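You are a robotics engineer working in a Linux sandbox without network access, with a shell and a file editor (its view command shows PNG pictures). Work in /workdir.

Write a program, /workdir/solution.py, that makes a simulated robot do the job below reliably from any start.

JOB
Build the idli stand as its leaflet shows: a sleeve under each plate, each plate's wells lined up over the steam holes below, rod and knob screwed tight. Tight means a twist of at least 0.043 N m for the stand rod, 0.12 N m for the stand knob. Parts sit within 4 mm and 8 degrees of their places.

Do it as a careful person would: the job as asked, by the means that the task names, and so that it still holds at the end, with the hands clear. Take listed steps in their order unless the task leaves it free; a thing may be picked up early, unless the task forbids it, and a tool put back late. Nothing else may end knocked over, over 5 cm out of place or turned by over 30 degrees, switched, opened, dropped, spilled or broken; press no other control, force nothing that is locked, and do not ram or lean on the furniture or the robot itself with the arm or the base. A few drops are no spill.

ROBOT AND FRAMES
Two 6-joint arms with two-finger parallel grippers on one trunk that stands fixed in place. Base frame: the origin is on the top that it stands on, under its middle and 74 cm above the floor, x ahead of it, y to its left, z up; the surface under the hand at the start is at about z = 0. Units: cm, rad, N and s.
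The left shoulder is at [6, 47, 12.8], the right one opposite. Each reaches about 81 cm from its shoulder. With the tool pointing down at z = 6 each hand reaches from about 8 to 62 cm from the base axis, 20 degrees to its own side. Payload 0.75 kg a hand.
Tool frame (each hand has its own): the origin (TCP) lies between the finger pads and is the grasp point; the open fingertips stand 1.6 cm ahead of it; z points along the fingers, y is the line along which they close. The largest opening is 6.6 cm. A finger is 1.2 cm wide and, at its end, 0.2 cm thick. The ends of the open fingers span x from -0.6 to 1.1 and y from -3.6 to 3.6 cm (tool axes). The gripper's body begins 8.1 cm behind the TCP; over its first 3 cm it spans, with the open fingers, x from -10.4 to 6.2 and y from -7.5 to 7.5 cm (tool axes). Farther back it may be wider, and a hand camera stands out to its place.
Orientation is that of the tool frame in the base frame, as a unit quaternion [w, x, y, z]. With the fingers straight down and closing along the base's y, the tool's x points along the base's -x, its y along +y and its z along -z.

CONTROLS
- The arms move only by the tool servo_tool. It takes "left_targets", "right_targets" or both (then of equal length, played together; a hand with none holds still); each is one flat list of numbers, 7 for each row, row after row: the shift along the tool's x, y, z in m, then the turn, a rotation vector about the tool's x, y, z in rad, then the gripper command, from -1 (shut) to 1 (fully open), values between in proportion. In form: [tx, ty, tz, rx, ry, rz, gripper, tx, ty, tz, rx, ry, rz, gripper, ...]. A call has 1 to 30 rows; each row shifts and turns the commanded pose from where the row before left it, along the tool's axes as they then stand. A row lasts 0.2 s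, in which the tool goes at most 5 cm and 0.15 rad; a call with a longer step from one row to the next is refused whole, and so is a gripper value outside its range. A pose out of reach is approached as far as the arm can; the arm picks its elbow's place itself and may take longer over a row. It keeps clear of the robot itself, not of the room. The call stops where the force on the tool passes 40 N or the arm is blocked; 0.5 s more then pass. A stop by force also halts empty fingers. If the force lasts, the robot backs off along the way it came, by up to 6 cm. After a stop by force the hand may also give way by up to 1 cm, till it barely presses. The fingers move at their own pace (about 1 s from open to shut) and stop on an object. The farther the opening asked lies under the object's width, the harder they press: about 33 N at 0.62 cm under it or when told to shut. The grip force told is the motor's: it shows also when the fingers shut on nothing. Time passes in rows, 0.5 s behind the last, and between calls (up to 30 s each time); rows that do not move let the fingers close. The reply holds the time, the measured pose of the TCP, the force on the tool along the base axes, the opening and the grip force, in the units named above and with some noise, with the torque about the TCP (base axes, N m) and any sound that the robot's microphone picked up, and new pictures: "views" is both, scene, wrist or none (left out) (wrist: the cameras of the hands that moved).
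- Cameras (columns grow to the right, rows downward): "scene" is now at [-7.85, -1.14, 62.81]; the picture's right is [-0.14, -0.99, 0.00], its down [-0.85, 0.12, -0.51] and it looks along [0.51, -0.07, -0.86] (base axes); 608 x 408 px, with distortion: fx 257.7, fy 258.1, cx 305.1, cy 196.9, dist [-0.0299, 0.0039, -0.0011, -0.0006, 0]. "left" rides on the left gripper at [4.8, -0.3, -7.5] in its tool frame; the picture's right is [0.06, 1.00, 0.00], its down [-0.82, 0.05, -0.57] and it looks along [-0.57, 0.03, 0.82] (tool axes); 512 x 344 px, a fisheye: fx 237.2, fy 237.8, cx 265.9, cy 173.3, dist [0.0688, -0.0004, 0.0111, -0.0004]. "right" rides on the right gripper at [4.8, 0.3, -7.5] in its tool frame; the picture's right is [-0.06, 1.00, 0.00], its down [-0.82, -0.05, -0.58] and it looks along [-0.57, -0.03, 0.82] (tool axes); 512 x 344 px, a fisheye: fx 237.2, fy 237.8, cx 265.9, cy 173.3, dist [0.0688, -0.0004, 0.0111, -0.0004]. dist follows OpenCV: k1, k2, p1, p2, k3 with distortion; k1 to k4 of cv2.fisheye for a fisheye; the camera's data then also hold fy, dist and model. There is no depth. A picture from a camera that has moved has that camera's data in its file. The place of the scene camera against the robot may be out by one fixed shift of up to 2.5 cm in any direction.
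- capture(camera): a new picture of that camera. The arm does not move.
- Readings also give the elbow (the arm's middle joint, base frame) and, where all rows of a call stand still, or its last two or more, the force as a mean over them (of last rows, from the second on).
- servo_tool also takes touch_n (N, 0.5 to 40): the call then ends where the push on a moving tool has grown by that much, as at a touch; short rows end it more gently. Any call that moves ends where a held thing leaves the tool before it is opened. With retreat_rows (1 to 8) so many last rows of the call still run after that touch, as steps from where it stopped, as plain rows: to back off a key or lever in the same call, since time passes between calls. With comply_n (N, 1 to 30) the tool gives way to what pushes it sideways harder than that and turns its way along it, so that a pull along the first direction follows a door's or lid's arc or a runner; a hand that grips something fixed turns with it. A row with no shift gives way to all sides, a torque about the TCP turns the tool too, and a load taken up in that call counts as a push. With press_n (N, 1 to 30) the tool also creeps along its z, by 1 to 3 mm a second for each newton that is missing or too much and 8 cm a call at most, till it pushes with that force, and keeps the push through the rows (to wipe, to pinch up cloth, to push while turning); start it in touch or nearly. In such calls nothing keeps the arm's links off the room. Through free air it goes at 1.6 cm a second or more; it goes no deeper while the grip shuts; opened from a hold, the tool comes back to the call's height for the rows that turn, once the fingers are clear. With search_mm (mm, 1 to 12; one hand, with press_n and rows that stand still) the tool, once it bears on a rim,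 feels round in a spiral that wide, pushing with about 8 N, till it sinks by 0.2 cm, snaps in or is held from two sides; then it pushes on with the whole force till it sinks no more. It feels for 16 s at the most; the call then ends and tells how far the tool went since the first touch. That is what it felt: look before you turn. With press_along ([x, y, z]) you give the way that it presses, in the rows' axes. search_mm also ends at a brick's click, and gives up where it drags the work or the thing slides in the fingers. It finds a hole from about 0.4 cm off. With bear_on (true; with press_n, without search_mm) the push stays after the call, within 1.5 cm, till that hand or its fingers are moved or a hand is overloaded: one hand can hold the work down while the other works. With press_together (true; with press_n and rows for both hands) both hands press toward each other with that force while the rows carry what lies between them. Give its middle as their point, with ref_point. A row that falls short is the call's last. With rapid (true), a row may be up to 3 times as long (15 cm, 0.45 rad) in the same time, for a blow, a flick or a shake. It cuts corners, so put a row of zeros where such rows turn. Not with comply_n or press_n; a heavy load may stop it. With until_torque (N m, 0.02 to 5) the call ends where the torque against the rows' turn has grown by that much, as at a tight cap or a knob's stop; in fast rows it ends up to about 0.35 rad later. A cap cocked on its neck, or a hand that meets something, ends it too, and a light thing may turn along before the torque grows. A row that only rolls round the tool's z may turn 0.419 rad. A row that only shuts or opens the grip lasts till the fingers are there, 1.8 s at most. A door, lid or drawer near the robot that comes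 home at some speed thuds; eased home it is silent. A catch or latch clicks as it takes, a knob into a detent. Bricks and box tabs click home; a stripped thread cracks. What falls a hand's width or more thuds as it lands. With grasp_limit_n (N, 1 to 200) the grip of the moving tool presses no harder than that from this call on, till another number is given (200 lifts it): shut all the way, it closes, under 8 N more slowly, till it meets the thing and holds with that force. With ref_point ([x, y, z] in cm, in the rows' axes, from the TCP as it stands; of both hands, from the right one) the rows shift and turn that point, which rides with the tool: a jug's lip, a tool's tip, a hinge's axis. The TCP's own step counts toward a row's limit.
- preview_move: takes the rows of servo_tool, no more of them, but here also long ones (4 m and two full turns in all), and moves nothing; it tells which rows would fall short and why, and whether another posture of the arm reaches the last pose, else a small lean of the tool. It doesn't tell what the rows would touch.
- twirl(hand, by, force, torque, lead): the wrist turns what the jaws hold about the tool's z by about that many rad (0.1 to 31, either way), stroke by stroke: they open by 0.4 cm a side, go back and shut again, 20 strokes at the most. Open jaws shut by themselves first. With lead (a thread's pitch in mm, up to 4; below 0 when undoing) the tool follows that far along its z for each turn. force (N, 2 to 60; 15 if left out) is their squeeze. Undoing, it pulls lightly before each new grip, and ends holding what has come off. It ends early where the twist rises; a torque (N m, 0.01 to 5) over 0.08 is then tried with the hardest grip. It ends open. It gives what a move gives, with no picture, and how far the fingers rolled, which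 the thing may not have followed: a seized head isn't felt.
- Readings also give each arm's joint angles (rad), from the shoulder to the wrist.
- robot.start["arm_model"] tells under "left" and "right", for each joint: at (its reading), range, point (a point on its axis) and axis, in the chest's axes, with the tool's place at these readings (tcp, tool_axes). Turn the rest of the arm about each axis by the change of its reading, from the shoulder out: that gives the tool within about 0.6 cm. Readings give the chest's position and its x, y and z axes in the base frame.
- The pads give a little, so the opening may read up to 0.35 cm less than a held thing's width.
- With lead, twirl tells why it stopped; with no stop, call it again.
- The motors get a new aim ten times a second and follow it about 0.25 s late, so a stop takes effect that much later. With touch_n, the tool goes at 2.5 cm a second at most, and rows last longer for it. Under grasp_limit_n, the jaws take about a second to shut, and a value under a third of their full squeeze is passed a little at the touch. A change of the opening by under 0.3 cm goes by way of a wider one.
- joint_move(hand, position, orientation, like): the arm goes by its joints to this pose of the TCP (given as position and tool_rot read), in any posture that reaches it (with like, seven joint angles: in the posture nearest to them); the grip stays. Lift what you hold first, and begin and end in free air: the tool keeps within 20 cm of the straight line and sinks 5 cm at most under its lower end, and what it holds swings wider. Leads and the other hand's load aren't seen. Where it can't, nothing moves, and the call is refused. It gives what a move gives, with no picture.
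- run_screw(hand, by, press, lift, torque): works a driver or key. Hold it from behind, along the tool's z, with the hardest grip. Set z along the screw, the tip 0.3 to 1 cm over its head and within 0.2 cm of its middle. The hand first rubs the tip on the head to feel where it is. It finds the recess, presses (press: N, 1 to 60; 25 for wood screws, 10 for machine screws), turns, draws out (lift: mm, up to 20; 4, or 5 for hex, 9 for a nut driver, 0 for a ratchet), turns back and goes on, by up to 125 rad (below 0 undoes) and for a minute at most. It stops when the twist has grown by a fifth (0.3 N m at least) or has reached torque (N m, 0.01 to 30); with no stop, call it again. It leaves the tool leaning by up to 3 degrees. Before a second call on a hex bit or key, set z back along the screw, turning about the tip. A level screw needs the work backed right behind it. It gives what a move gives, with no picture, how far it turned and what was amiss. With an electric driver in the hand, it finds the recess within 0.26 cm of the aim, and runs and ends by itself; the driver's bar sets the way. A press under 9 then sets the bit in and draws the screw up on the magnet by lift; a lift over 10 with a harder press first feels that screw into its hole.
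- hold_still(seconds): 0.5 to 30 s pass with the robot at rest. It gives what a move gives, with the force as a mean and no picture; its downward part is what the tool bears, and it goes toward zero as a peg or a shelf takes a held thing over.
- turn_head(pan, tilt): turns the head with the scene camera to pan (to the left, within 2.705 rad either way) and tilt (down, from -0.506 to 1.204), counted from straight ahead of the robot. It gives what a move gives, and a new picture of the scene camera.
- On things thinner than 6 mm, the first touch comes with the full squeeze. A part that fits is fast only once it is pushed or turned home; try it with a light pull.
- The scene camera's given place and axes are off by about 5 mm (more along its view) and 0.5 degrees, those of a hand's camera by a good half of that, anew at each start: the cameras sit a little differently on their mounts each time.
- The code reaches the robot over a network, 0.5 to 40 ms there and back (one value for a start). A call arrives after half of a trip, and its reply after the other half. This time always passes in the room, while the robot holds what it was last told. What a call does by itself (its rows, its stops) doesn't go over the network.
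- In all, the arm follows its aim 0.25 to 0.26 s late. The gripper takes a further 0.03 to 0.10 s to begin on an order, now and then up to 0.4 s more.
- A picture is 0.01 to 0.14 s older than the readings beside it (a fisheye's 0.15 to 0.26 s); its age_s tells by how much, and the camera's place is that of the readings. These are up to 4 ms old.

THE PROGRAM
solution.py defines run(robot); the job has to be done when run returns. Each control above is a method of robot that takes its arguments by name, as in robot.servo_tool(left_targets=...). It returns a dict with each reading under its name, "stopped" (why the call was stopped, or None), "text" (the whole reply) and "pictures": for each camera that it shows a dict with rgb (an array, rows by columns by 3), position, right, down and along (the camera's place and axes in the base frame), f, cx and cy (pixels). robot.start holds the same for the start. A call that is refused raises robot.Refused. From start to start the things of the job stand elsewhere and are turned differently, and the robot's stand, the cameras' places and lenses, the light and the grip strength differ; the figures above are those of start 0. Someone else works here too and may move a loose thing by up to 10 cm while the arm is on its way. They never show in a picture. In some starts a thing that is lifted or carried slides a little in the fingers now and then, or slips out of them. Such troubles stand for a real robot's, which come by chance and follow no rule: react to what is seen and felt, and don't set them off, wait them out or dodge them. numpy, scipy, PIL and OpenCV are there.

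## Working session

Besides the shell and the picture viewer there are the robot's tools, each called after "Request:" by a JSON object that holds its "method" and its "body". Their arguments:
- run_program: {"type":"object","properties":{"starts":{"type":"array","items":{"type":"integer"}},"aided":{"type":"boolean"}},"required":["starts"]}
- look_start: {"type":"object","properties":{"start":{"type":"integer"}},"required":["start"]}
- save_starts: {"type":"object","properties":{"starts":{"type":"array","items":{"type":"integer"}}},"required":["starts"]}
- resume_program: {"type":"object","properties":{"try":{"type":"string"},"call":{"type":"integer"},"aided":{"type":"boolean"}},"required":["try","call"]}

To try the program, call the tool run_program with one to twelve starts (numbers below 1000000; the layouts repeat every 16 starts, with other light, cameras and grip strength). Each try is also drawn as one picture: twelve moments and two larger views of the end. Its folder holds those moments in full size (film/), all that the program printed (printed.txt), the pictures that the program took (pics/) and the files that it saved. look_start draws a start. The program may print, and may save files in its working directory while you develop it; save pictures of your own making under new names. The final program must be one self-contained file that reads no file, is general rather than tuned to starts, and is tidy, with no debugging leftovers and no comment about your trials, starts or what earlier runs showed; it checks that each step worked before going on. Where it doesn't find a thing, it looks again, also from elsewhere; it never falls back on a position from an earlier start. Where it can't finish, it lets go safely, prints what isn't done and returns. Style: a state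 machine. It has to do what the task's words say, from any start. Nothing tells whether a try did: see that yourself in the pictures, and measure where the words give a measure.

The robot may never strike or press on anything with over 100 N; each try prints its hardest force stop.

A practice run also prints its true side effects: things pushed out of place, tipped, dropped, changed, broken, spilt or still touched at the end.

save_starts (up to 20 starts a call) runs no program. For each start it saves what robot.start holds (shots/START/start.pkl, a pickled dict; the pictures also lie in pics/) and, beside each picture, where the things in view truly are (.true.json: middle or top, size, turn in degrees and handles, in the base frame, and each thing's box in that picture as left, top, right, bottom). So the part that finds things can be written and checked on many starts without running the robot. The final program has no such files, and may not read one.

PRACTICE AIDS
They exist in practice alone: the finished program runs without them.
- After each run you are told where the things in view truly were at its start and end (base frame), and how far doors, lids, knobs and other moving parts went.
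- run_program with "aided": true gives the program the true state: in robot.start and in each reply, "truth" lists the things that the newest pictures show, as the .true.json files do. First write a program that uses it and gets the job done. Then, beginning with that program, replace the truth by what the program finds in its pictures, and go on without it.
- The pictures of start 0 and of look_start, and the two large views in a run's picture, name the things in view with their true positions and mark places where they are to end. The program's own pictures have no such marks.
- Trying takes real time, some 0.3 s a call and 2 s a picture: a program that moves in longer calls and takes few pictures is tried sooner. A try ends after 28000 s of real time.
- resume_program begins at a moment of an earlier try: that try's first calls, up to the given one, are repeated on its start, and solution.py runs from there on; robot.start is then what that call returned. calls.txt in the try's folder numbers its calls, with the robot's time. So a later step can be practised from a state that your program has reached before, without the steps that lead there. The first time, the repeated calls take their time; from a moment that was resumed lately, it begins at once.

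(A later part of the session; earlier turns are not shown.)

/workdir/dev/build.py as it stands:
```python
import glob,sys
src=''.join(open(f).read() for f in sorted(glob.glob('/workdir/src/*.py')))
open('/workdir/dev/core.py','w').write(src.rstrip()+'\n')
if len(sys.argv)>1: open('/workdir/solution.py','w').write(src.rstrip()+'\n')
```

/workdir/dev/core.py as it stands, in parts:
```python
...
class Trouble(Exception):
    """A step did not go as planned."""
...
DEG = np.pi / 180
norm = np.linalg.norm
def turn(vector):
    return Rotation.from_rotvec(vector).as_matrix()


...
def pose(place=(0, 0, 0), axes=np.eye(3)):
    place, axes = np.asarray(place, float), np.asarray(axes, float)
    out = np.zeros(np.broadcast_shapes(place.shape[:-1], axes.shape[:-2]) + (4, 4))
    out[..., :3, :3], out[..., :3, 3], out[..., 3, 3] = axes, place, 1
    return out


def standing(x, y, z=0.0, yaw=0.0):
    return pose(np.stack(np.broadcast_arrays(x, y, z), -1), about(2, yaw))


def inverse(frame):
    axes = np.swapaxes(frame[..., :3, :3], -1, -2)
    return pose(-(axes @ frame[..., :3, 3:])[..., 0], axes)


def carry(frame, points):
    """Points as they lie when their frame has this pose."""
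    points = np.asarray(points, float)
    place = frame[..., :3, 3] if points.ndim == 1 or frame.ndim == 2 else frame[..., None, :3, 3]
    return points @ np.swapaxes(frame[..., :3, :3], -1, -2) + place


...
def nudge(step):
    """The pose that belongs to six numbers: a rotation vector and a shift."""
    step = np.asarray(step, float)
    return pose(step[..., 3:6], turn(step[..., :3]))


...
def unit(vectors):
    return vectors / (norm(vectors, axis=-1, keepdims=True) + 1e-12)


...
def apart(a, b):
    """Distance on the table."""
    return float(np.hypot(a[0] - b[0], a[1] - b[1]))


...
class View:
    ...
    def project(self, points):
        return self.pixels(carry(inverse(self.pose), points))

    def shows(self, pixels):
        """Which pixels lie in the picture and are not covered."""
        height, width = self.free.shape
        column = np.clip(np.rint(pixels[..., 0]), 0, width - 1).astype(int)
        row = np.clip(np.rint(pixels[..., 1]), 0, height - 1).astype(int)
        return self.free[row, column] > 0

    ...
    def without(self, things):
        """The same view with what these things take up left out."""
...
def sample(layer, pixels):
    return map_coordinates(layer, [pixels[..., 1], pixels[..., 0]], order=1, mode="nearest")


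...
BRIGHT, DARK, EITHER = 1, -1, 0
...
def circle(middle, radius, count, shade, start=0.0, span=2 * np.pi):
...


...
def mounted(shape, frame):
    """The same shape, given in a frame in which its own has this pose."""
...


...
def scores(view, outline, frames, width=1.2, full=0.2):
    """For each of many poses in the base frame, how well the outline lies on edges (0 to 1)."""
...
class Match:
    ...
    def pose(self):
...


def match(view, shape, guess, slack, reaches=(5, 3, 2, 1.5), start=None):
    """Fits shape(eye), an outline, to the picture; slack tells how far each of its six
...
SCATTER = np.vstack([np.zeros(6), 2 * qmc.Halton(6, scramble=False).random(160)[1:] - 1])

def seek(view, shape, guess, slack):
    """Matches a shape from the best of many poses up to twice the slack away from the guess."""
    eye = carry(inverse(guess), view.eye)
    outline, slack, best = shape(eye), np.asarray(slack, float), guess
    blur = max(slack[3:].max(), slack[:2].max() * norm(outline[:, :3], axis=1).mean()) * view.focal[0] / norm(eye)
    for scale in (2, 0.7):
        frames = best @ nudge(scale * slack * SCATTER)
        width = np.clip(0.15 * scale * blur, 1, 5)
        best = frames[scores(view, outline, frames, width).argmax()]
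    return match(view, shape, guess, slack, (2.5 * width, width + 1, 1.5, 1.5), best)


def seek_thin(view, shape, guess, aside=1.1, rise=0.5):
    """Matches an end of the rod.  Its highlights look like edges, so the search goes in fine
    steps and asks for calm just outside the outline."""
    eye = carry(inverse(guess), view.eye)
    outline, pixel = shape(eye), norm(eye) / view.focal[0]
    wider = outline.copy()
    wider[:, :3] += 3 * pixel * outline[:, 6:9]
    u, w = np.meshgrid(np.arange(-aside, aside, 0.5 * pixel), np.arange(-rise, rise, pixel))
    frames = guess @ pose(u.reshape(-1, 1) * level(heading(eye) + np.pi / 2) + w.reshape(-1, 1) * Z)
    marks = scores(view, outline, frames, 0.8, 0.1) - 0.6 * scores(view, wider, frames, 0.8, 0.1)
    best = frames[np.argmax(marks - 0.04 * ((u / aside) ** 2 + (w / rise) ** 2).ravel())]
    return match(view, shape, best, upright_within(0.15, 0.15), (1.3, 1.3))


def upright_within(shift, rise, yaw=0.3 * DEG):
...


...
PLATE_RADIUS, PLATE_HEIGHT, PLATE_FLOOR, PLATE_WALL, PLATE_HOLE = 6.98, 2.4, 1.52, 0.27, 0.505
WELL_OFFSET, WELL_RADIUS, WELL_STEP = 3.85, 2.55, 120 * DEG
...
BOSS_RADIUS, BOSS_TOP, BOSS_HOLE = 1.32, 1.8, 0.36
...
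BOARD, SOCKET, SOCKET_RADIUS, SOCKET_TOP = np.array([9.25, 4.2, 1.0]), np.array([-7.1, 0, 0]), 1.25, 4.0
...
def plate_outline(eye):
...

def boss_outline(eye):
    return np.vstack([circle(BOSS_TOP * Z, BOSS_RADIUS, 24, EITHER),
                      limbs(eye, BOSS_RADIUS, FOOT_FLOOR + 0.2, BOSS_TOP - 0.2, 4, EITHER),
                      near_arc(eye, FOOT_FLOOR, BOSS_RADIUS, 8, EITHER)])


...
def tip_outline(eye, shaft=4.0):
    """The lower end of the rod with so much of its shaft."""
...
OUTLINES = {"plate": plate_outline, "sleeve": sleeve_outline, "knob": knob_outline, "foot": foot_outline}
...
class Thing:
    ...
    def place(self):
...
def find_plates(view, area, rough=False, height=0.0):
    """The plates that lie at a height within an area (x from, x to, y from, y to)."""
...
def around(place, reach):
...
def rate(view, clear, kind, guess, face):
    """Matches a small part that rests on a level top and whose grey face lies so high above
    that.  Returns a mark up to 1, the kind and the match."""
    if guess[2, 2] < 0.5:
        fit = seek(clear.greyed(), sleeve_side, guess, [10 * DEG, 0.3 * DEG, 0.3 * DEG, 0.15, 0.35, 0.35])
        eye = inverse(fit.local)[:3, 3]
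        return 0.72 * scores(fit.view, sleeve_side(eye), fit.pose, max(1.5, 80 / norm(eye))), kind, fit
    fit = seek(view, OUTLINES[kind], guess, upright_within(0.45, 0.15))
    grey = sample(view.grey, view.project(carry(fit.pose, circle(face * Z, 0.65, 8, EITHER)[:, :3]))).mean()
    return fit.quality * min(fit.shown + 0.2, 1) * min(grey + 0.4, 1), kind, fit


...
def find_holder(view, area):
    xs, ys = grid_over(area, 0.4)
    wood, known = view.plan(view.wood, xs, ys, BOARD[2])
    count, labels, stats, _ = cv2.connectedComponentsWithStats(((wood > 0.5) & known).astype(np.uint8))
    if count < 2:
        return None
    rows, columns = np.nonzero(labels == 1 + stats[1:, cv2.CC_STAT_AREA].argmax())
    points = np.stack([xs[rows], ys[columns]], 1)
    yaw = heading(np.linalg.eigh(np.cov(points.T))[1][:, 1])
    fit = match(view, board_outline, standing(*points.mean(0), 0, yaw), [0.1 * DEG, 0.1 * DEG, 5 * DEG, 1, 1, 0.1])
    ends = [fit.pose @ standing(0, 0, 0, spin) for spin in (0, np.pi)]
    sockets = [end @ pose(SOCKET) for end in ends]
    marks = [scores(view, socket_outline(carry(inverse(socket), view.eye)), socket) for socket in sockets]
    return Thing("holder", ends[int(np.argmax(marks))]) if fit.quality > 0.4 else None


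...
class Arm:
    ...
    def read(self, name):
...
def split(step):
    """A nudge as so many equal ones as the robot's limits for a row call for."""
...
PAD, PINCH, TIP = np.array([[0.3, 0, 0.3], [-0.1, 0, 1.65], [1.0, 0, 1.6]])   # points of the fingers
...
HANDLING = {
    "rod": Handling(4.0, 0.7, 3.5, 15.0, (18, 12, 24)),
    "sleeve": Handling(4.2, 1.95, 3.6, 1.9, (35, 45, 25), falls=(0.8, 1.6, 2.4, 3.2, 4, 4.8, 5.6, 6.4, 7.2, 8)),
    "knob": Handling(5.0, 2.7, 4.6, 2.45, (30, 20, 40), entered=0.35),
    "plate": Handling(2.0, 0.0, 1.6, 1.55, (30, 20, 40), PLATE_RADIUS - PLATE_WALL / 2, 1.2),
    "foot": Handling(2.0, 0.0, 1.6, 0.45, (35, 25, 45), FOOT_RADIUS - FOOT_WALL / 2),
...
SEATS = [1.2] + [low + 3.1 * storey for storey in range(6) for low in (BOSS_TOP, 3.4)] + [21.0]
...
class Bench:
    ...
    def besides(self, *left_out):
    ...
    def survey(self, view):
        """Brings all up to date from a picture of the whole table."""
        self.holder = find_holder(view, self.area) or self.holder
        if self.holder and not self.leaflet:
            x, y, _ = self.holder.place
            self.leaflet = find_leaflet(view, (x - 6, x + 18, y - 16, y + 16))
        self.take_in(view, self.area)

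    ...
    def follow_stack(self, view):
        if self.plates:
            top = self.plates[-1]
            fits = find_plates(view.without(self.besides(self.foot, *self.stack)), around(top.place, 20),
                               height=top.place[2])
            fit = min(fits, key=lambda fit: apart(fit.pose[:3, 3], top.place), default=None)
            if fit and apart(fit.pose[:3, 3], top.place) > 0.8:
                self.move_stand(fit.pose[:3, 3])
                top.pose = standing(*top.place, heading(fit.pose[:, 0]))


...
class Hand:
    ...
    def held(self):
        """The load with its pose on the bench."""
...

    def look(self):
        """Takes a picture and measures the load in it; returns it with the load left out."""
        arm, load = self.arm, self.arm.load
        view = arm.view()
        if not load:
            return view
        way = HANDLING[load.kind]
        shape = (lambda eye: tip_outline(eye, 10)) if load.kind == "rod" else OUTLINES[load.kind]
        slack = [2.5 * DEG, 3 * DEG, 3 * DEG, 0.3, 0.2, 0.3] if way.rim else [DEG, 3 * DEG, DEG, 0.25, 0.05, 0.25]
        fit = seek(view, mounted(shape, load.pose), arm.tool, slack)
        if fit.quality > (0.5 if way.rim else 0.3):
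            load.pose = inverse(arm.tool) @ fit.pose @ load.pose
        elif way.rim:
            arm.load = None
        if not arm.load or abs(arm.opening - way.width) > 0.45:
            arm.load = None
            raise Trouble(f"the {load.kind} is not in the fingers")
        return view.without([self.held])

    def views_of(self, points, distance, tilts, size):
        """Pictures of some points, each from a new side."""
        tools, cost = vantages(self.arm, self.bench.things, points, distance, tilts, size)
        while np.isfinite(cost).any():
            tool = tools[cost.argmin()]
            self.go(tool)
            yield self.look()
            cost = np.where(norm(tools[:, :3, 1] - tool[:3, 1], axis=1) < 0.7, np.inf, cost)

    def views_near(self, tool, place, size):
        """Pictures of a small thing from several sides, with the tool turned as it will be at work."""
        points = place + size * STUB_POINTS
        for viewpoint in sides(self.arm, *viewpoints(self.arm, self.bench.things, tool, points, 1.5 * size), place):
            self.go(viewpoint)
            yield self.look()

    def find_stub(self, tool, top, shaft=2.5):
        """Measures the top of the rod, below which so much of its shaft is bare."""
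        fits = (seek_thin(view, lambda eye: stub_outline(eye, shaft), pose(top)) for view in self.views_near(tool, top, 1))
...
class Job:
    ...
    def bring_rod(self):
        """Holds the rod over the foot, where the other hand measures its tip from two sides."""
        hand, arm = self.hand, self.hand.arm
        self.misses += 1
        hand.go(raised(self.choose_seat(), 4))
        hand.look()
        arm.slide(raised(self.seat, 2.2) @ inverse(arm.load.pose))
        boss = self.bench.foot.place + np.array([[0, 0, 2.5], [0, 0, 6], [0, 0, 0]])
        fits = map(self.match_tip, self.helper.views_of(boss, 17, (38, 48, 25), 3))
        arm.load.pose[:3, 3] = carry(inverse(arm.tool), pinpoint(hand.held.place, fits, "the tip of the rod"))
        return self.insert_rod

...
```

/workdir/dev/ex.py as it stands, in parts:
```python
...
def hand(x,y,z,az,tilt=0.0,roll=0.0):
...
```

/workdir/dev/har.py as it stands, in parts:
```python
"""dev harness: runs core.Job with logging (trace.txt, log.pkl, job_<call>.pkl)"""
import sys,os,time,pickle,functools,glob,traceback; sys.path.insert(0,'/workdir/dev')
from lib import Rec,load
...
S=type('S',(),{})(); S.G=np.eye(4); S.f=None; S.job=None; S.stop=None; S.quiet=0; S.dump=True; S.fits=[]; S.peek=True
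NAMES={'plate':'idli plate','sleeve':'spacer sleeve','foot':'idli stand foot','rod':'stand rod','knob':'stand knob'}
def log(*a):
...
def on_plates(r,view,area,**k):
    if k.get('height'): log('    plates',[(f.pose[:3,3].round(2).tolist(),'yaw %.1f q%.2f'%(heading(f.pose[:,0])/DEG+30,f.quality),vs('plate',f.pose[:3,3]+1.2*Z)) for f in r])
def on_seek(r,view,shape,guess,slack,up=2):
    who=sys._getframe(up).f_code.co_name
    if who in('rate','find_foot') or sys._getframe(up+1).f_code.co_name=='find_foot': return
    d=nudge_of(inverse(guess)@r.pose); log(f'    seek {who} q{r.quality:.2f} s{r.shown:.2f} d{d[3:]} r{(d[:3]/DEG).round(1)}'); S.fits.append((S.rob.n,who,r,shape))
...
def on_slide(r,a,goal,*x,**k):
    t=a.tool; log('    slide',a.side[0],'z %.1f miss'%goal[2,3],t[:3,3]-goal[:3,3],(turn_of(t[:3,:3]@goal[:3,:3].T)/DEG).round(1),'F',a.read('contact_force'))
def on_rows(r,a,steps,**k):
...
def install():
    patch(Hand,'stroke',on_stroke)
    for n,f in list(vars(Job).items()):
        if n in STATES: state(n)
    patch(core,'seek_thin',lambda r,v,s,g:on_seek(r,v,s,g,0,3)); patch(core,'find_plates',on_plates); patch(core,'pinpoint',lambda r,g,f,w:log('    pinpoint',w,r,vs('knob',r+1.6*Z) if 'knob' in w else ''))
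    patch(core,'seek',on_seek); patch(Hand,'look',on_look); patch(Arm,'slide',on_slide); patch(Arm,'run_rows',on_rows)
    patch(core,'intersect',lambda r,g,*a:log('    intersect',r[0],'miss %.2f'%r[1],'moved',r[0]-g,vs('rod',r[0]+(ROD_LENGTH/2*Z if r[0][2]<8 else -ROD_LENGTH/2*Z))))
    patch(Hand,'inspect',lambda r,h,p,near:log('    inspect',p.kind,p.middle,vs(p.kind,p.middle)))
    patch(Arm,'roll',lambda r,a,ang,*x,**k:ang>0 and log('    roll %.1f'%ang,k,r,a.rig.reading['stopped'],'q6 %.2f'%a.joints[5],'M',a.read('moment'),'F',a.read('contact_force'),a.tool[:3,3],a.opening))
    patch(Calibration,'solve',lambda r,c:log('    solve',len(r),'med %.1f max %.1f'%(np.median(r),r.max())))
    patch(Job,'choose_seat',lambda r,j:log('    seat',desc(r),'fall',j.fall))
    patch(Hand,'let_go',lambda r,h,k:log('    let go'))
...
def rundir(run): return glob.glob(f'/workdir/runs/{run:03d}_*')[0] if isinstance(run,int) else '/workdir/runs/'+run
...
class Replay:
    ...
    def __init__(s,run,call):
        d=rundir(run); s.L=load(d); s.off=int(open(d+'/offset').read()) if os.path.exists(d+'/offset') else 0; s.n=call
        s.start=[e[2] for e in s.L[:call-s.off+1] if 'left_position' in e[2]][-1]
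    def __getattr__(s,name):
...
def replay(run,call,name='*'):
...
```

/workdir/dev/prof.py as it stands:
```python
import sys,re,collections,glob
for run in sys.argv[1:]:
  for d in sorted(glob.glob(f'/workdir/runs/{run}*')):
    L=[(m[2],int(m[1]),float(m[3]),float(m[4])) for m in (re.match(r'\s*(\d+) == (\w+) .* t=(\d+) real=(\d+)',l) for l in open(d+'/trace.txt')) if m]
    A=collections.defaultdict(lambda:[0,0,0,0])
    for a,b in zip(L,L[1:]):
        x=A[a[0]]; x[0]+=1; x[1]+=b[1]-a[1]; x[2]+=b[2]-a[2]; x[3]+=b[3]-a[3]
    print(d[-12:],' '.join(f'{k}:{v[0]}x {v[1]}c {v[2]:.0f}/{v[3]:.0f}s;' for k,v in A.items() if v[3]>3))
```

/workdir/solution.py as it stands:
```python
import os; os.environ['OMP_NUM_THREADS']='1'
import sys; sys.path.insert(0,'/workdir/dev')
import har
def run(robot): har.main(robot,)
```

View /workdir/pics/m.png

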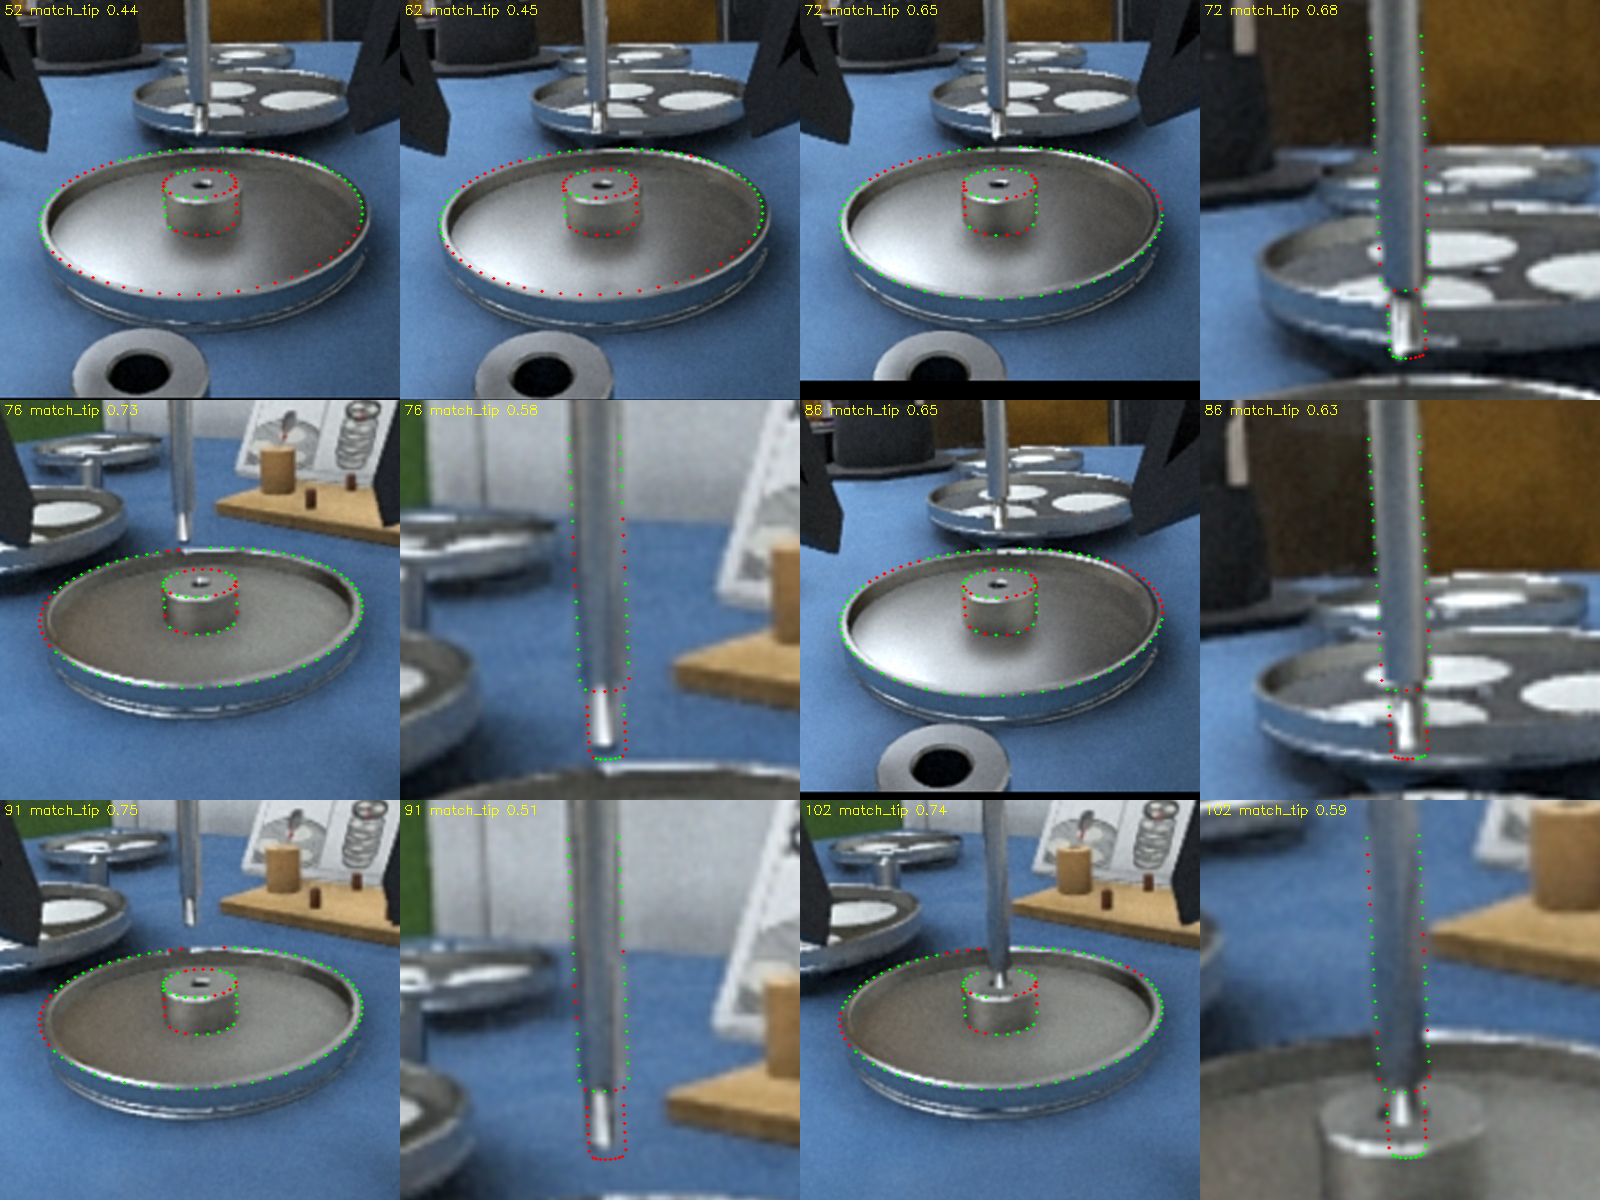

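```bash
cd /workdir && cat > dev/ed.py <<'E'
def sub(p,a,b,n=1):
    p='/workdir/'+(p if '/' in p else __import__('glob').glob(f'/workdir/src/{p}_*')[0][9:])
    s=open(p).read(); assert s.count(a)>=1,(p,a[:60]); assert n==0 or s.count(a)==1,('many',p,a[:60]); open(p,'w').write(s.replace(a,b))
def cut(p,a,b,new):
    p='/workdir/'+(p if '/' in p else __import__('glob').glob(f'/workdir/src/{p}_*')[0][9:])
    s=open(p).read(); i=s.index(a); j=s.index(b,i) if b else len(s); open(p,'w').write(s[:i]+new+s[j:])
E
python3 - <<'E'
import sys; sys.path.insert(0,'/workdir/dev')
from ed import *
cut('20','def seek(view','def seek_thin','''def seek(view, shape, guess, slack, enough=0.7):
    """Matches a shape from the best of many poses up to twice the slack away from the guess,
    and from near the guess as well if the quality of that is not enough."""
    eye = carry(inverse(guess), view.eye)
    outline, slack, fits = shape(eye), np.asarray(slack, float), []
    blur = max(slack[3:].max(), slack[:2].max() * norm(outline[:, :3], axis=1).mean()) * view.focal[0] / norm(eye)
    for scales in ((2, 0.7), (0.9, 0.3)):
        best = guess
        for scale in scales:
            frames = best @ nudge(scale * slack * SCATTER)
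            width = np.clip(0.15 * scale * blur, 1, 5)
            best = frames[scores(view, outline, frames, width).argmax()]
        fits.append(match(view, shape, guess, slack, (2.5 * width, width + 1, 1.5, 1.5), best))
        if fits[0].quality > enough:
            break
    return max(fits, key=lambda fit: fit.quality)


''')
sub('45','0.3 * DEG, 0.15, 0.35, 0.35])','0.3 * DEG, 0.15, 0.35, 0.35], 0)')
sub('45','guess, upright_within(0.45, 0.15))','guess, upright_within(0.45, 0.15), 0)')
sub('20','if fits[0].quality > enough:','if fits[0].quality >= enough:')
sub('40','''    return np.vstack([circle(BOSS_TOP * Z, BOSS_RADIUS, 24, EITHER),
''','''    return np.vstack([circle(BOSS_TOP * Z, BOSS_RADIUS, 24, EITHER), circle(BOSS_TOP * Z, BOSS_HOLE, 12, DARK),
''')
sub('45','''    if count < 2:
        return None
''','''    if count < 2 or stats[1:, cv2.CC_STAT_AREA].max() * 0.4 ** 2 < 2 * BOARD.prod():
        return None
''')
sub('70','''        self.holder = find_holder(view, self.area) or self.holder
''','''        if len(self.plates) < 2:
            self.holder = find_holder(view, self.area) or self.holder
''')
sub('70','''find_plates(view.without(self.besides(self.foot, *self.stack)), around(top.place, 20),
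                               height=top.place[2])''','''find_plates(view, around(top.place, 20), height=top.place[2])''')
sub('70','''            fit = min(fits, key=lambda fit: apart(fit.pose[:3, 3], top.place), default=None)
''','''            fit = min((fit for fit in fits if abs(fit.pose[2, 3] - top.place[2]) < 0.8),
                      key=lambda fit: apart(fit.pose[:3, 3], top.place), default=None)
''')
cut('75','    def look(self)','    def views_of','''    def look(self):
        """Takes a picture and measures the load in it; returns it with the load left out."""
        arm, load = self.arm, self.arm.load
        view = arm.view()
        if not load:
            return view
        if abs(arm.opening - HANDLING[load.kind].width) > 0.45:
            arm.load = None
            raise Trouble(f"the {load.kind} is not in the fingers")
        if load.kind == "plate":
            self.measure_plate(view)
        else:
            rod = load.kind == "rod"
            shape = mounted((lambda eye: tip_outline(eye, 10)) if rod else OUTLINES[load.kind], load.pose)
            fit = seek(view, shape, arm.tool, [DEG, 3 * DEG, DEG, 0.25, 0.05, 0.03 if rod else 0.25], 0.5)
            if fit.quality > 0.3:
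                load.pose = inverse(arm.tool) @ fit.pose @ load.pose
        return view.without([self.held])

    def measure_plate(self, view):
        """A plate swings and droops about the pinch, which is too thin to tell whether it is there."""
        arm, load = self.arm, self.arm.load
        pinch = carry(inverse(load.pose), PINCH)
        turns = [DEG * (swung * Z + droop * unit(np.cross(Z, pinch)))
                 for swung in np.arange(-21, 22, 1.5) for droop in np.arange(-9, 10, 3)]
        holds = load.pose @ pose(pinch, turn(turns)) @ pose(-pinch)
        hold = holds[scores(view, plate_outline(carry(inverse(self.held.pose), view.eye)), arm.tool @ holds, 3).argmax()]
        fit = seek(view, mounted(plate_outline, hold), arm.tool, [2 * DEG, 3 * DEG, 2 * DEG, 0.3, 0.2, 0.3])
        if fit.quality > 0.5:
            load.pose = inverse(arm.tool) @ fit.pose @ hold
            return
        pixels = view.project(carry(self.held.pose, circle(PLATE_FLOOR * Z, WELL_OFFSET, 24, EITHER)[:, :3]))
        if (sample(view.blue, pixels) * view.shows(pixels)).mean() > 0.15:
            arm.load = None
        raise Trouble("the plate is not where it should be in the fingers")

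''')
sub('dev/har.py',"def on_seek(r,view,shape,guess,slack,up=2):","def on_seek(r,view,shape,guess,slack,enough=0,up=2):")
sub('dev/har.py',"lambda r,v,s,g:on_seek(r,v,s,g,0,3)","lambda r,v,s,g,*a,**k:on_seek(r,v,s,g,0,0,3)")
sub('dev/har.py',"if k.get('height'): log","if k.get('height') and sys._getframe(2).f_code.co_name=='find_seated': log")
E
python3 dev/build.py; cat > dev/rp.py <<'E'
"rp.py RUN call:state ... : replay single states with the present code"
import sys; sys.path.insert(0,'/workdir/dev')
from har import *
install()
for a in sys.argv[2:]:
    c,n=a.split(':'); job,name=replay(int(sys.argv[1]),int(c),n); t=time.time()
    try: getattr(job,name)()
    except (Stop,AssertionError,Trouble) as e: print('   end',S.rob.n,repr(e))
    print('   cpu %.1f'%(time.time()-t))
E
OMP_NUM_THREADS=1 python3 dev/rp.py 31 47:bring_rod 57:bring_rod 67:bring_rod 210:pick 222:pick 293:pick 358:pick 370:pick 382:pick 455:pick 526:pick 538:pick 567:survey 488:survey 523:survey| grep -v "slide\|inspect" | cut -c1-170
```

```text
  47 == bring_rod n=0 left t=86 real=0
  47     seat az-74 t16 fall 0.0
  49     seek look q0.93 s1.00 d[0.06 0.04 0.  ] r[ 0.1 -0.4  0. ]
  49     held rod [29.72  6.74 16.  ] tilt 0.5 yaw -90.1 w 0.69 | true [29.9, 6.9, 16.4] err [ 0.11 -0.1  -0.4 ] yaw -120.0 tilt 0
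  52     seek match_tip q0.62 s0.98 d[-0.15  0.09  0.12] r[ 0.2  0.1 -0. ]
  52     seek match_tip q0.59 s1.00 d[ 0.   -0.02  0.27] r[ 0.  0. -0.]Traceback (most recent call last):
  File "/workdir/dev/rp.py", line 7, in <module>
    try: getattr(job,name)()
         ~~~~~~~~~~~~~~~~~^^
  File "/workdir/dev/har.py", line 42, in g
    try: r=f(job)
           ~^^^^^
  File "/workdir/dev/core.py", line 1921, in bring_rod
    arm.load.pose[:3, 3] = carry(inverse(arm.tool), pinpoint(hand.held.place, fits, "the tip of the rod"))
                                                    ~~~~~~~~^^^^^^^^^^^^^^^^^^^^^^^^^^^^^^^^^^^^^^^^^^^^^
  File "/workdir/dev/har.py", line 28, in g
    r=f(*a,**k)
  File "/workdir/dev/core.py", line 1387, in pinpoint
    for count, fit in enumerate(itertools.islice(fits, 4)):
                      ~~~~~~~~~^^^^^^^^^^^^^^^^^^^^^^^^^^^
  File "/workdir/dev/core.py", line 1580, in views_of
    yield self.look()
          ~~~~~~~~~^^
  File "/workdir/dev/har.py", line 28, in g
    r=f(*a,**k)
  File "/workdir/dev/core.py", line 1541, in look
    view = arm.view()
  File "/workdir/dev/core.py", line 1144, in view
    view = View(self.rig.reading["pictures"][self.side])
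                ~~~~~~~~~~~~~~~~~~~~~~~~~~~~^^^^^^^^^^^
KeyError: 'right'
```

```bash
cd /workdir && sed -i 's/except (Stop,AssertionError,Trouble)/except (Stop,AssertionError,Trouble,KeyError)/' dev/rp.py; OMP_NUM_THREADS=1 python3 dev/rp.py 31 57:bring_rod 67:bring_rod 210:pick 222:pick 293:pick 358:pick 370:pick 382:pick 455:pick 526:pick 538:pick 567:survey 488:survey 523:survey| grep -v "slide\|inspect" | cut -c1-170
```

```text
  57 == bring_rod n=0 left t=103 real=0
  57     seat az-74 t17 fall 0.0
  59     seek look q0.93 s1.00 d[-0.01 -0.01  0.  ] r[ 0.  -1.1 -0. ]
  59     held rod [29.75  6.39 16.17] tilt 1.0 yaw -90.2 w 0.69 | true [29.9, 6.6, 16.6] err [ 0.14 -0.14 -0.43] yaw -120.0 tilt 1
  62     seek match_tip q0.60 s0.98 d[-0.18  0.12  0.09] r[ 0.1  0.1 -0. ]
  62     seek match_tip q0.70 s1.00 d[-0.03  0.03  0.42] r[ 0.  0. -0.]
   end 66 KeyError('right')
   cpu 0.4
  67 == bring_rod n=0 left t=124 real=0
  67     seat az-74 t16 fall 0.0
  69     seek look q0.94 s1.00 d[ 0.02 -0.    0.  ] r[ 0.  -0.2 -0. ]
  69     held rod [29.53  6.34 16.4 ] tilt 0.2 yaw -89.9 w 0.69 | true [29.7, 6.5, 16.9] err [ 0.12 -0.09 -0.5 ] yaw -120.0 tilt 1
  72     seek match_tip q0.63 s0.98 d[-0.17  0.1   0.11] r[0.2 0.1 0. ]
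  72     seek match_tip q0.69 s1.00 d[-0.04  0.    0.53] r[0. 0. 0.]
  76     seek match_tip q0.68 s0.98 d[-0.08  0.02  0.11] r[ 0.  -0.2  0. ]
  76     seek match_tip q0.52 s1.00 d[-0.05 -0.18  0.49] r[-0.  0.  0.]
  76     intersect [29.54  7.15  3.31] miss 0.05 moved [-0.06  0.35  0.24] | true [29.8, 7.0, 13.9] err [ 0.02  0.21 -0.04] yaw -120.0 tilt 2
  76     pinpoint the tip of the rod [29.54  7.15  3.31] 
   cpu 0.4
 210 == pick n=2 left t=363 real=0
 219     seek measure_plate q0.89 s0.69 d[-0.05 -0.1   0.03] r[-0.2  0.2  0.1]
 219     held plate [29.26 22.43  7.83] tilt 3.9 yaw 18.2 w 0.11 | true [29.6, 22.5, 7.8] err [ 0.04 -0.01  0.03] yaw -102.0 tilt 4
   cpu 0.2
 222 == pick n=2 left t=381 real=0
 231     seek measure_plate q0.92 s0.69 d[-0.05 -0.05  0.03] r[ 1.7 -0.2  1. ]
 231     held plate [32.16 23.85  7.88] tilt 2.5 yaw 125.3 w 0.15 | true [32.5, 23.9, 7.9] err [ 0.04 -0.   -0.02] yaw -115.0 tilt 2
   cpu 0.1
 293 == pick n=4 right t=474 real=0
 302     seek measure_plate q0.76 s0.68 d[-0.11 -0.07 -0.05] r[-0.3 -0.3 -1.8]
 302     held plate [ 29.06 -20.98   8.11] tilt 0.5 yaw 58.9 w 0.01 | true [29.2, -21.0, 8.1] err [-0.01  0.09  0.01] yaw -62.0 tilt 1
   cpu 0.2
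 358 == pick n=6 left t=561 real=0
 367     seek measure_plate q0.84 s0.71 d[-0.04 -0.12  0.02] r[-1.7  0.4 -0.3]
 367     held plate [25.36 40.68  7.86] tilt 2.0 yaw 89.9 w 0.01 | true [25.9, 40.9, 7.9] err [-0.07 -0.14 -0.04] yaw -30.0 tilt 2
   cpu 0.2
 370 == pick n=6 left t=580 real=0
 379     seek measure_plate q0.84 s0.65 d[-0.06 -0.18  0.14] r[-2.5  0.6 -0.8]
 379     held plate [25.39 42.29  7.94] tilt 1.3 yaw 75.1 w 0.01 | true [25.9, 42.5, 7.9] err [-0.03 -0.12  0.04] yaw -45.0 tilt 1
   cpu 0.2
 382 == pick n=6 left t=597 real=0
 391     seek measure_plate q0.84 s0.70 d[0.03 0.18 0.  ] r[2.4 0.1 0.7]
 391     held plate [49.8  39.71  8.05] tilt 1.7 yaw 120.0 w 0.01 | true [50.3, 39.7, 8.0] err [-0.03 -0.04  0.05] yaw 0.0 tilt 2
   cpu 0.2
 455 == pick n=8 left t=690 real=0
 464     seek measure_plate q0.84 s0.71 d[-0.04  0.13 -0.01] r[1.7 0.3 0.6]
 464     held plate [25.13 42.62  7.76] tilt 2.0 yaw 75.2 w 0.01 | true [25.7, 42.8, 7.8] err [-0.08 -0.09 -0.04] yaw -45.0 tilt 2
   cpu 0.2
 526 == pick n=10 right t=782 real=0
 535     seek measure_plate q0.87 s0.63 d[-0.1   0.05  0.04] r[ 0.5 -0.1 -0.6]
 535     held plate [ 47.11 -30.76   7.99] tilt 1.2 yaw 105.3 w 0.01 | true [47.1, -30.9, 8.0] err [ 0.09  0.11 -0.01] yaw 105.0 tilt 1
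   cpu 0.2
 538 == pick n=10 right t=797 real=0
 547     seek measure_plate q0.89 s0.65 d[-0.01 -0.15  0.04] r[-2.   0.1 -0.4]
 547     held plate [ 47.24 -31.27   8.02] tilt 1.4 yaw 104.5 w 0.01 | true [47.2, -31.4, 8.0] err [0.12 0.1  0.02] yaw 104.0 tilt 1
   cpu 0.2
 567 == survey n=11 right t=834 real=0
 569   loose pks foot [29.53  5.75] | true [29.9, 5.8, 0.9] err [-0.09  0.01 -0.01] yaw -94.0 tilt 0
   cpu 0.9
 488 == survey n=9 left t=734 real=0
 491   loose ppkss foot [29.67  5.67] | true [29.9, 5.8, 0.9] err [ 0.06 -0.07 -0.01] yaw -94.0 tilt 0
   cpu 0.9
 523 == survey n=10 left t=778 real=0
 526   loose ppks foot [29.68  5.66] | true [29.9, 5.8, 0.9] err [ 0.07 -0.08 -0.01] yaw -94.0 tilt 0
   cpu 0.8
```

```bash
cd /workdir; awk '$1>=91 && $1<=105' runs/031_start0/trace.txt | cut -c1-130; awk '$1>=55 && $1<=64' runs/027_start0/trace.txt | cut -c1-130; OMP_NUM_THREADS=1 python3 - <<'E'
import sys; sys.path.insert(0,'/workdir/dev')
from har import *
for run,c in((31,91),(27,55)):
    job,n=replay(run,c,'insert_rod'); L=S.rob.L; a=job.hand.arm
    for i in range(c,c+14):
        if 'left_position' not in L[i][2]: continue
        job.rig.reading=L[i][2]; T=[(t['name'][-4:],t['centre']) for t in L[i][2].get('truth') or [] if t['name'] in('stand rod','idli stand foot')]
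        print(i,job.hand.held.place if a.load else '',a.read('contact_force'),T if L[i][2].get('pictures') else '')
# sleeve check: positives and negatives
L=load(rundir(31))
for c,kind in ((205,'+'),(288,'+'),(354,'+'),(450,'+'),(521,'+'),(253,'-'),(320,'-'),(409,'-'),(486,'-'),(565,'-')):
    job,n=replay(31,c,'check'); i=next(i for i in range(c+1,c+6) if L[i][2].get('pictures')); S.rob.n=i-1; job.rig.reading=L[i-1][2]
    v=job.hand.arm.view(); st=job.bench.stack; out=[]
    for z in ([st[-1].place[2],st[-1].place[2]+3.1] if kind=='+' else [SEATS[len(st)]]):
        g=standing(*st[-1].place[:2],z); f=seek(v,sleeve_outline,g,upright_within(.3,.3)); out.append('%.2f %s'%(f.quality,f.pose[:3,3]-g[:3,3]))
    print(kind,c,out)
E
```

```text
  91     seek match_tip q0.75 s0.97 d[-0.08  0.01  0.14] r[ 0.  -0.3  0. ]
  91     seek match_tip q0.51 s1.00 d[-0.05 -0.17  0.47] r[-0.  0.  0.]
  91     intersect [29.67  6.87  3.71] miss 0.06 moved [-0.06  0.29  0.4 ] | true [29.9, 6.8, 14.5] err [ 0.06  0.13 -0.24] yaw -1
  91     pinpoint the tip of the rod [29.67  6.87  3.71] 
  91 == insert_rod n=0 left t=169 real=293
  92     slide l z 19.7 miss [ 0.1   0.06 -0.13] [ 0.  -0.1 -0. ] F [-1.7, 3.5, -1.7]
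  93     slide l z 18.4 miss [-0.17  0.09 -0.15] [0.2 0.1 0.2] F [1.1, -0.2, 0.8]
  94     slide l z 17.5 miss [-0.03  0.01 -0.07] [ 0.2  0.3 -0.1] F [0.1, -0.9, 1.2]
  95     slide l z 19.7 miss [-0.   -0.09 -0.02] [-0.1  0.  -0.2] F [0.3, -1.3, -2.6]
  96     slide l z 18.4 miss [ 0.07  0.12 -0.18] [ 0.1 -0.2  0.5] F [-0.1, -0.2, 0.8]
  97     slide l z 17.5 miss [-0.11  0.03 -0.07] [-0.1  0.1 -0.1] F [-0.2, -0.2, 0.7]
  98     slide l z 19.7 miss [0.21 0.11 0.4 ] [-0.1 -0.5  0.3] F [0.1, -0.7, -2.6]
  99     slide l z 18.4 miss [-0.11  0.11 -0.15] [0.1 0.2 0.2] F [-0.4, -1.0, 0.5]
 100     slide l z 17.5 miss [-0.04 -0.04 -0.11] [ 0.2  0.1 -0.1] F [-0.2, 0.2, 0.9]
 101     slide l z 16.2 miss [ 0.24 -0.04  0.17] [-0.1 -0.1 -0.1] F [-0.3, 0.4, 6.3]
 102     seek match_tip q0.74 s0.92 d[ 0.2  -0.1   0.19] r[ 0.1 -0.2 -0. ]
 102     seek match_tip q0.59 s1.00 d[-0.05 -0.13 -0.04] r[ 0. -0. -0.]
 103     slide l z 16.4 miss [ 0.05 -0.11  0.01] [0.3 0.2 0. ] F [-0.9, 1.5, -2.8]
 105     slide l z 25.1 miss [-0.07 -0.25  0.35] [-0.4 -0.3 -0.3] F [0.4, -0.8, -1.8]
 105     let go
 105 == survey n=1 left t=185 real=322
  55     seek sight_tip q0.71 s0.98 d[-0.04  0.02  0.06] r[-0.1 -0.2 -0. ]
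  55     seek sight_tip q0.57 s1.00 d[-0.01 -0.1  -0.01] r[ 0. -0. -0.]
  55     intersect [29.44  6.75  3.09] miss 0.11 moved [-0.03  0.11  0.08] | true [29.7, 6.8, 13.8] err [ 0.05  0.05 -0.16] yaw -1
  55 == insert_rod n=0 left t=104 real=188
  56     slide l z 19.9 miss [ 0.06 -0.01 -0.14] [-0.  0.  0.] F [-1.4, 2.7, -2.7]
  57     slide l z 18.6 miss [-0.05  0.07 -0.27] [0.3 0.3 0.1] F [0.2, -0.5, 0.9]
  58     slide l z 17.7 miss [-0.04  0.01  0.02] [-0.1  0.  -0.1] F [-0.1, -0.2, 1.4]
  59     seek sight_tip q0.71 s0.94 d[-0.05  0.02  0.08] r[-0.  -0.2  0. ]
  59     seek sight_tip q0.79 s1.00 d[-0.11  0.08  0.14] r[ 0. -0. -0.]
  60     slide l z 16.4 miss [-0.02 -0.05  0.2 ] [ 0.1 -0.1 -0.1] F [-1.6, 0.3, 2.5]
  61     seek sight_tip q0.72 s0.92 d[-0.06  0.01  0.04] r[-0.  -0.2  0. ]
  61     seek sight_tip q0.57 s1.00 d[-0.14  0.11  0.15] r[-0.  0. -0.]
  62     slide l z 16.6 miss [ 0.03 -0.03 -0.02] [0.2 0.2 0. ] F [-2.0, 2.7, -2.7]
  64     slide l z 25.2 miss [ 0.02 -0.11  0.39] [-0.4 -0.3  0.2] F [0.2, -0.6, -0.9]
  64     let go
  64 == survey n=1 left t=114 real=210
91 [29.64  6.95  3.74] [1.3, -1.5, 0.2] [('foot', [29.8, 6.6, 0.9]), (' rod', [29.9, 6.8, 14.5])]
92 [29.74  6.69  4.27] [-1.7, 3.5, -1.7] 
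93 [29.42  6.76  2.95] [1.1, -0.2, 0.8] 
94 [29.52  6.67  2.13] [0.1, -0.9, 1.2] 
95 [29.62  6.49  4.38] [0.3, -1.3, -2.6] 
96 [29.75  6.75  2.92] [-0.1, -0.2, 0.8] 
97 [29.48  6.63  2.13] [-0.2, -0.2, 0.7] 
98 [29.97  6.72  4.8 ] [0.1, -0.7, -2.6] 
99 [29.46  6.75  2.95] [-0.4, -1.0, 0.5] 
100 [29.56  6.63  2.09] [-0.2, 0.2, 0.9] 
101 [29.91  6.54  1.07] [-0.3, 0.4, 6.3] 
102 [29.87  6.54  1.06] [-0.4, 0.2, 7.5] [('foot', [30.1, 6.5, 0.9]), (' rod', [30.1, 6.4, 11.8])]
103 [29.86  6.52  1.12] [-0.9, 1.5, -2.8] 
104 [29.95  6.45  1.13] [-0.3, 0.8, -0.4] 
55 [29.44  6.75  3.09] [0.0, 1.2, -0.9] [('foot', [29.8, 6.6, 0.9]), (' rod', [29.7, 6.8, 13.8])]
56 [29.64  6.53  4.26] [-1.4, 2.7, -2.7] 
57 [29.47  6.69  2.83] [0.2, -0.5, 0.9] 
58 [29.55  6.53  2.22] [-0.1, -0.2, 1.4] 
59 [29.55  6.53  2.2 ] [-0.5, 0.3, 0.4] [('foot', [29.8, 6.6, 0.9]), (' rod', [29.8, 6.7, 12.9])]
60 [29.6   6.53  1.1 ] [-1.6, 0.3, 2.5] 
61 [29.58  6.52  1.1 ] [-1.7, 2.4, 5.2] [('foot', [29.8, 6.6, 0.9]), (' rod', [29.8, 6.6, 11.8])]
62 [29.56  6.55  1.13] [-2.0, 2.7, -2.7] 
63 [29.64  6.5   1.14] [0.0, 1.3, 0.0] 
64 [28.47  8.51 10.15] [0.2, -0.6, -0.9] 
65 [26.34 43.84 14.29] [2.6, -0.6, 1.4] 
66 [26.19 43.82 14.27] [2.0, -0.8, 0.9] 
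68 [26.14 43.86 14.27] [1.6, -0.8, 0.8] 
+ 205 ['0.61 [-0.06 -0.27 -0.03]', '0.24 [-0.11 -0.18 -0.33]']
+ 288 ['0.60 [ 0.08  0.02 -0.13]', '0.30 [ 0.58 -0.48  0.16]']
+ 354 ['0.57 [-0.03 -0.07 -0.16]', '0.35 [-0.73  0.13 -0.08]']
+ 450 ['0.52 [ 0.05 -0.02 -0.18]', '0.18 [-0.13 -0.08 -0.12]']
+ 521 ['0.56 [ 0.02 -0.   -0.1 ]', '0.30 [-0.42 -0.7   0.42]']
- 253 ['0.20 [-0.07  0.09 -0.12]']
- 320 ['0.19 [-0.09 -0.06 -0.11]']
- 409 ['0.19 [-0.06 -0.02  0.08]']
- 486 ['0.13 [-0.02 -0.39  0.35]']
- 565 ['0.22 [-0.14 -0.11 -0.2 ]']
```

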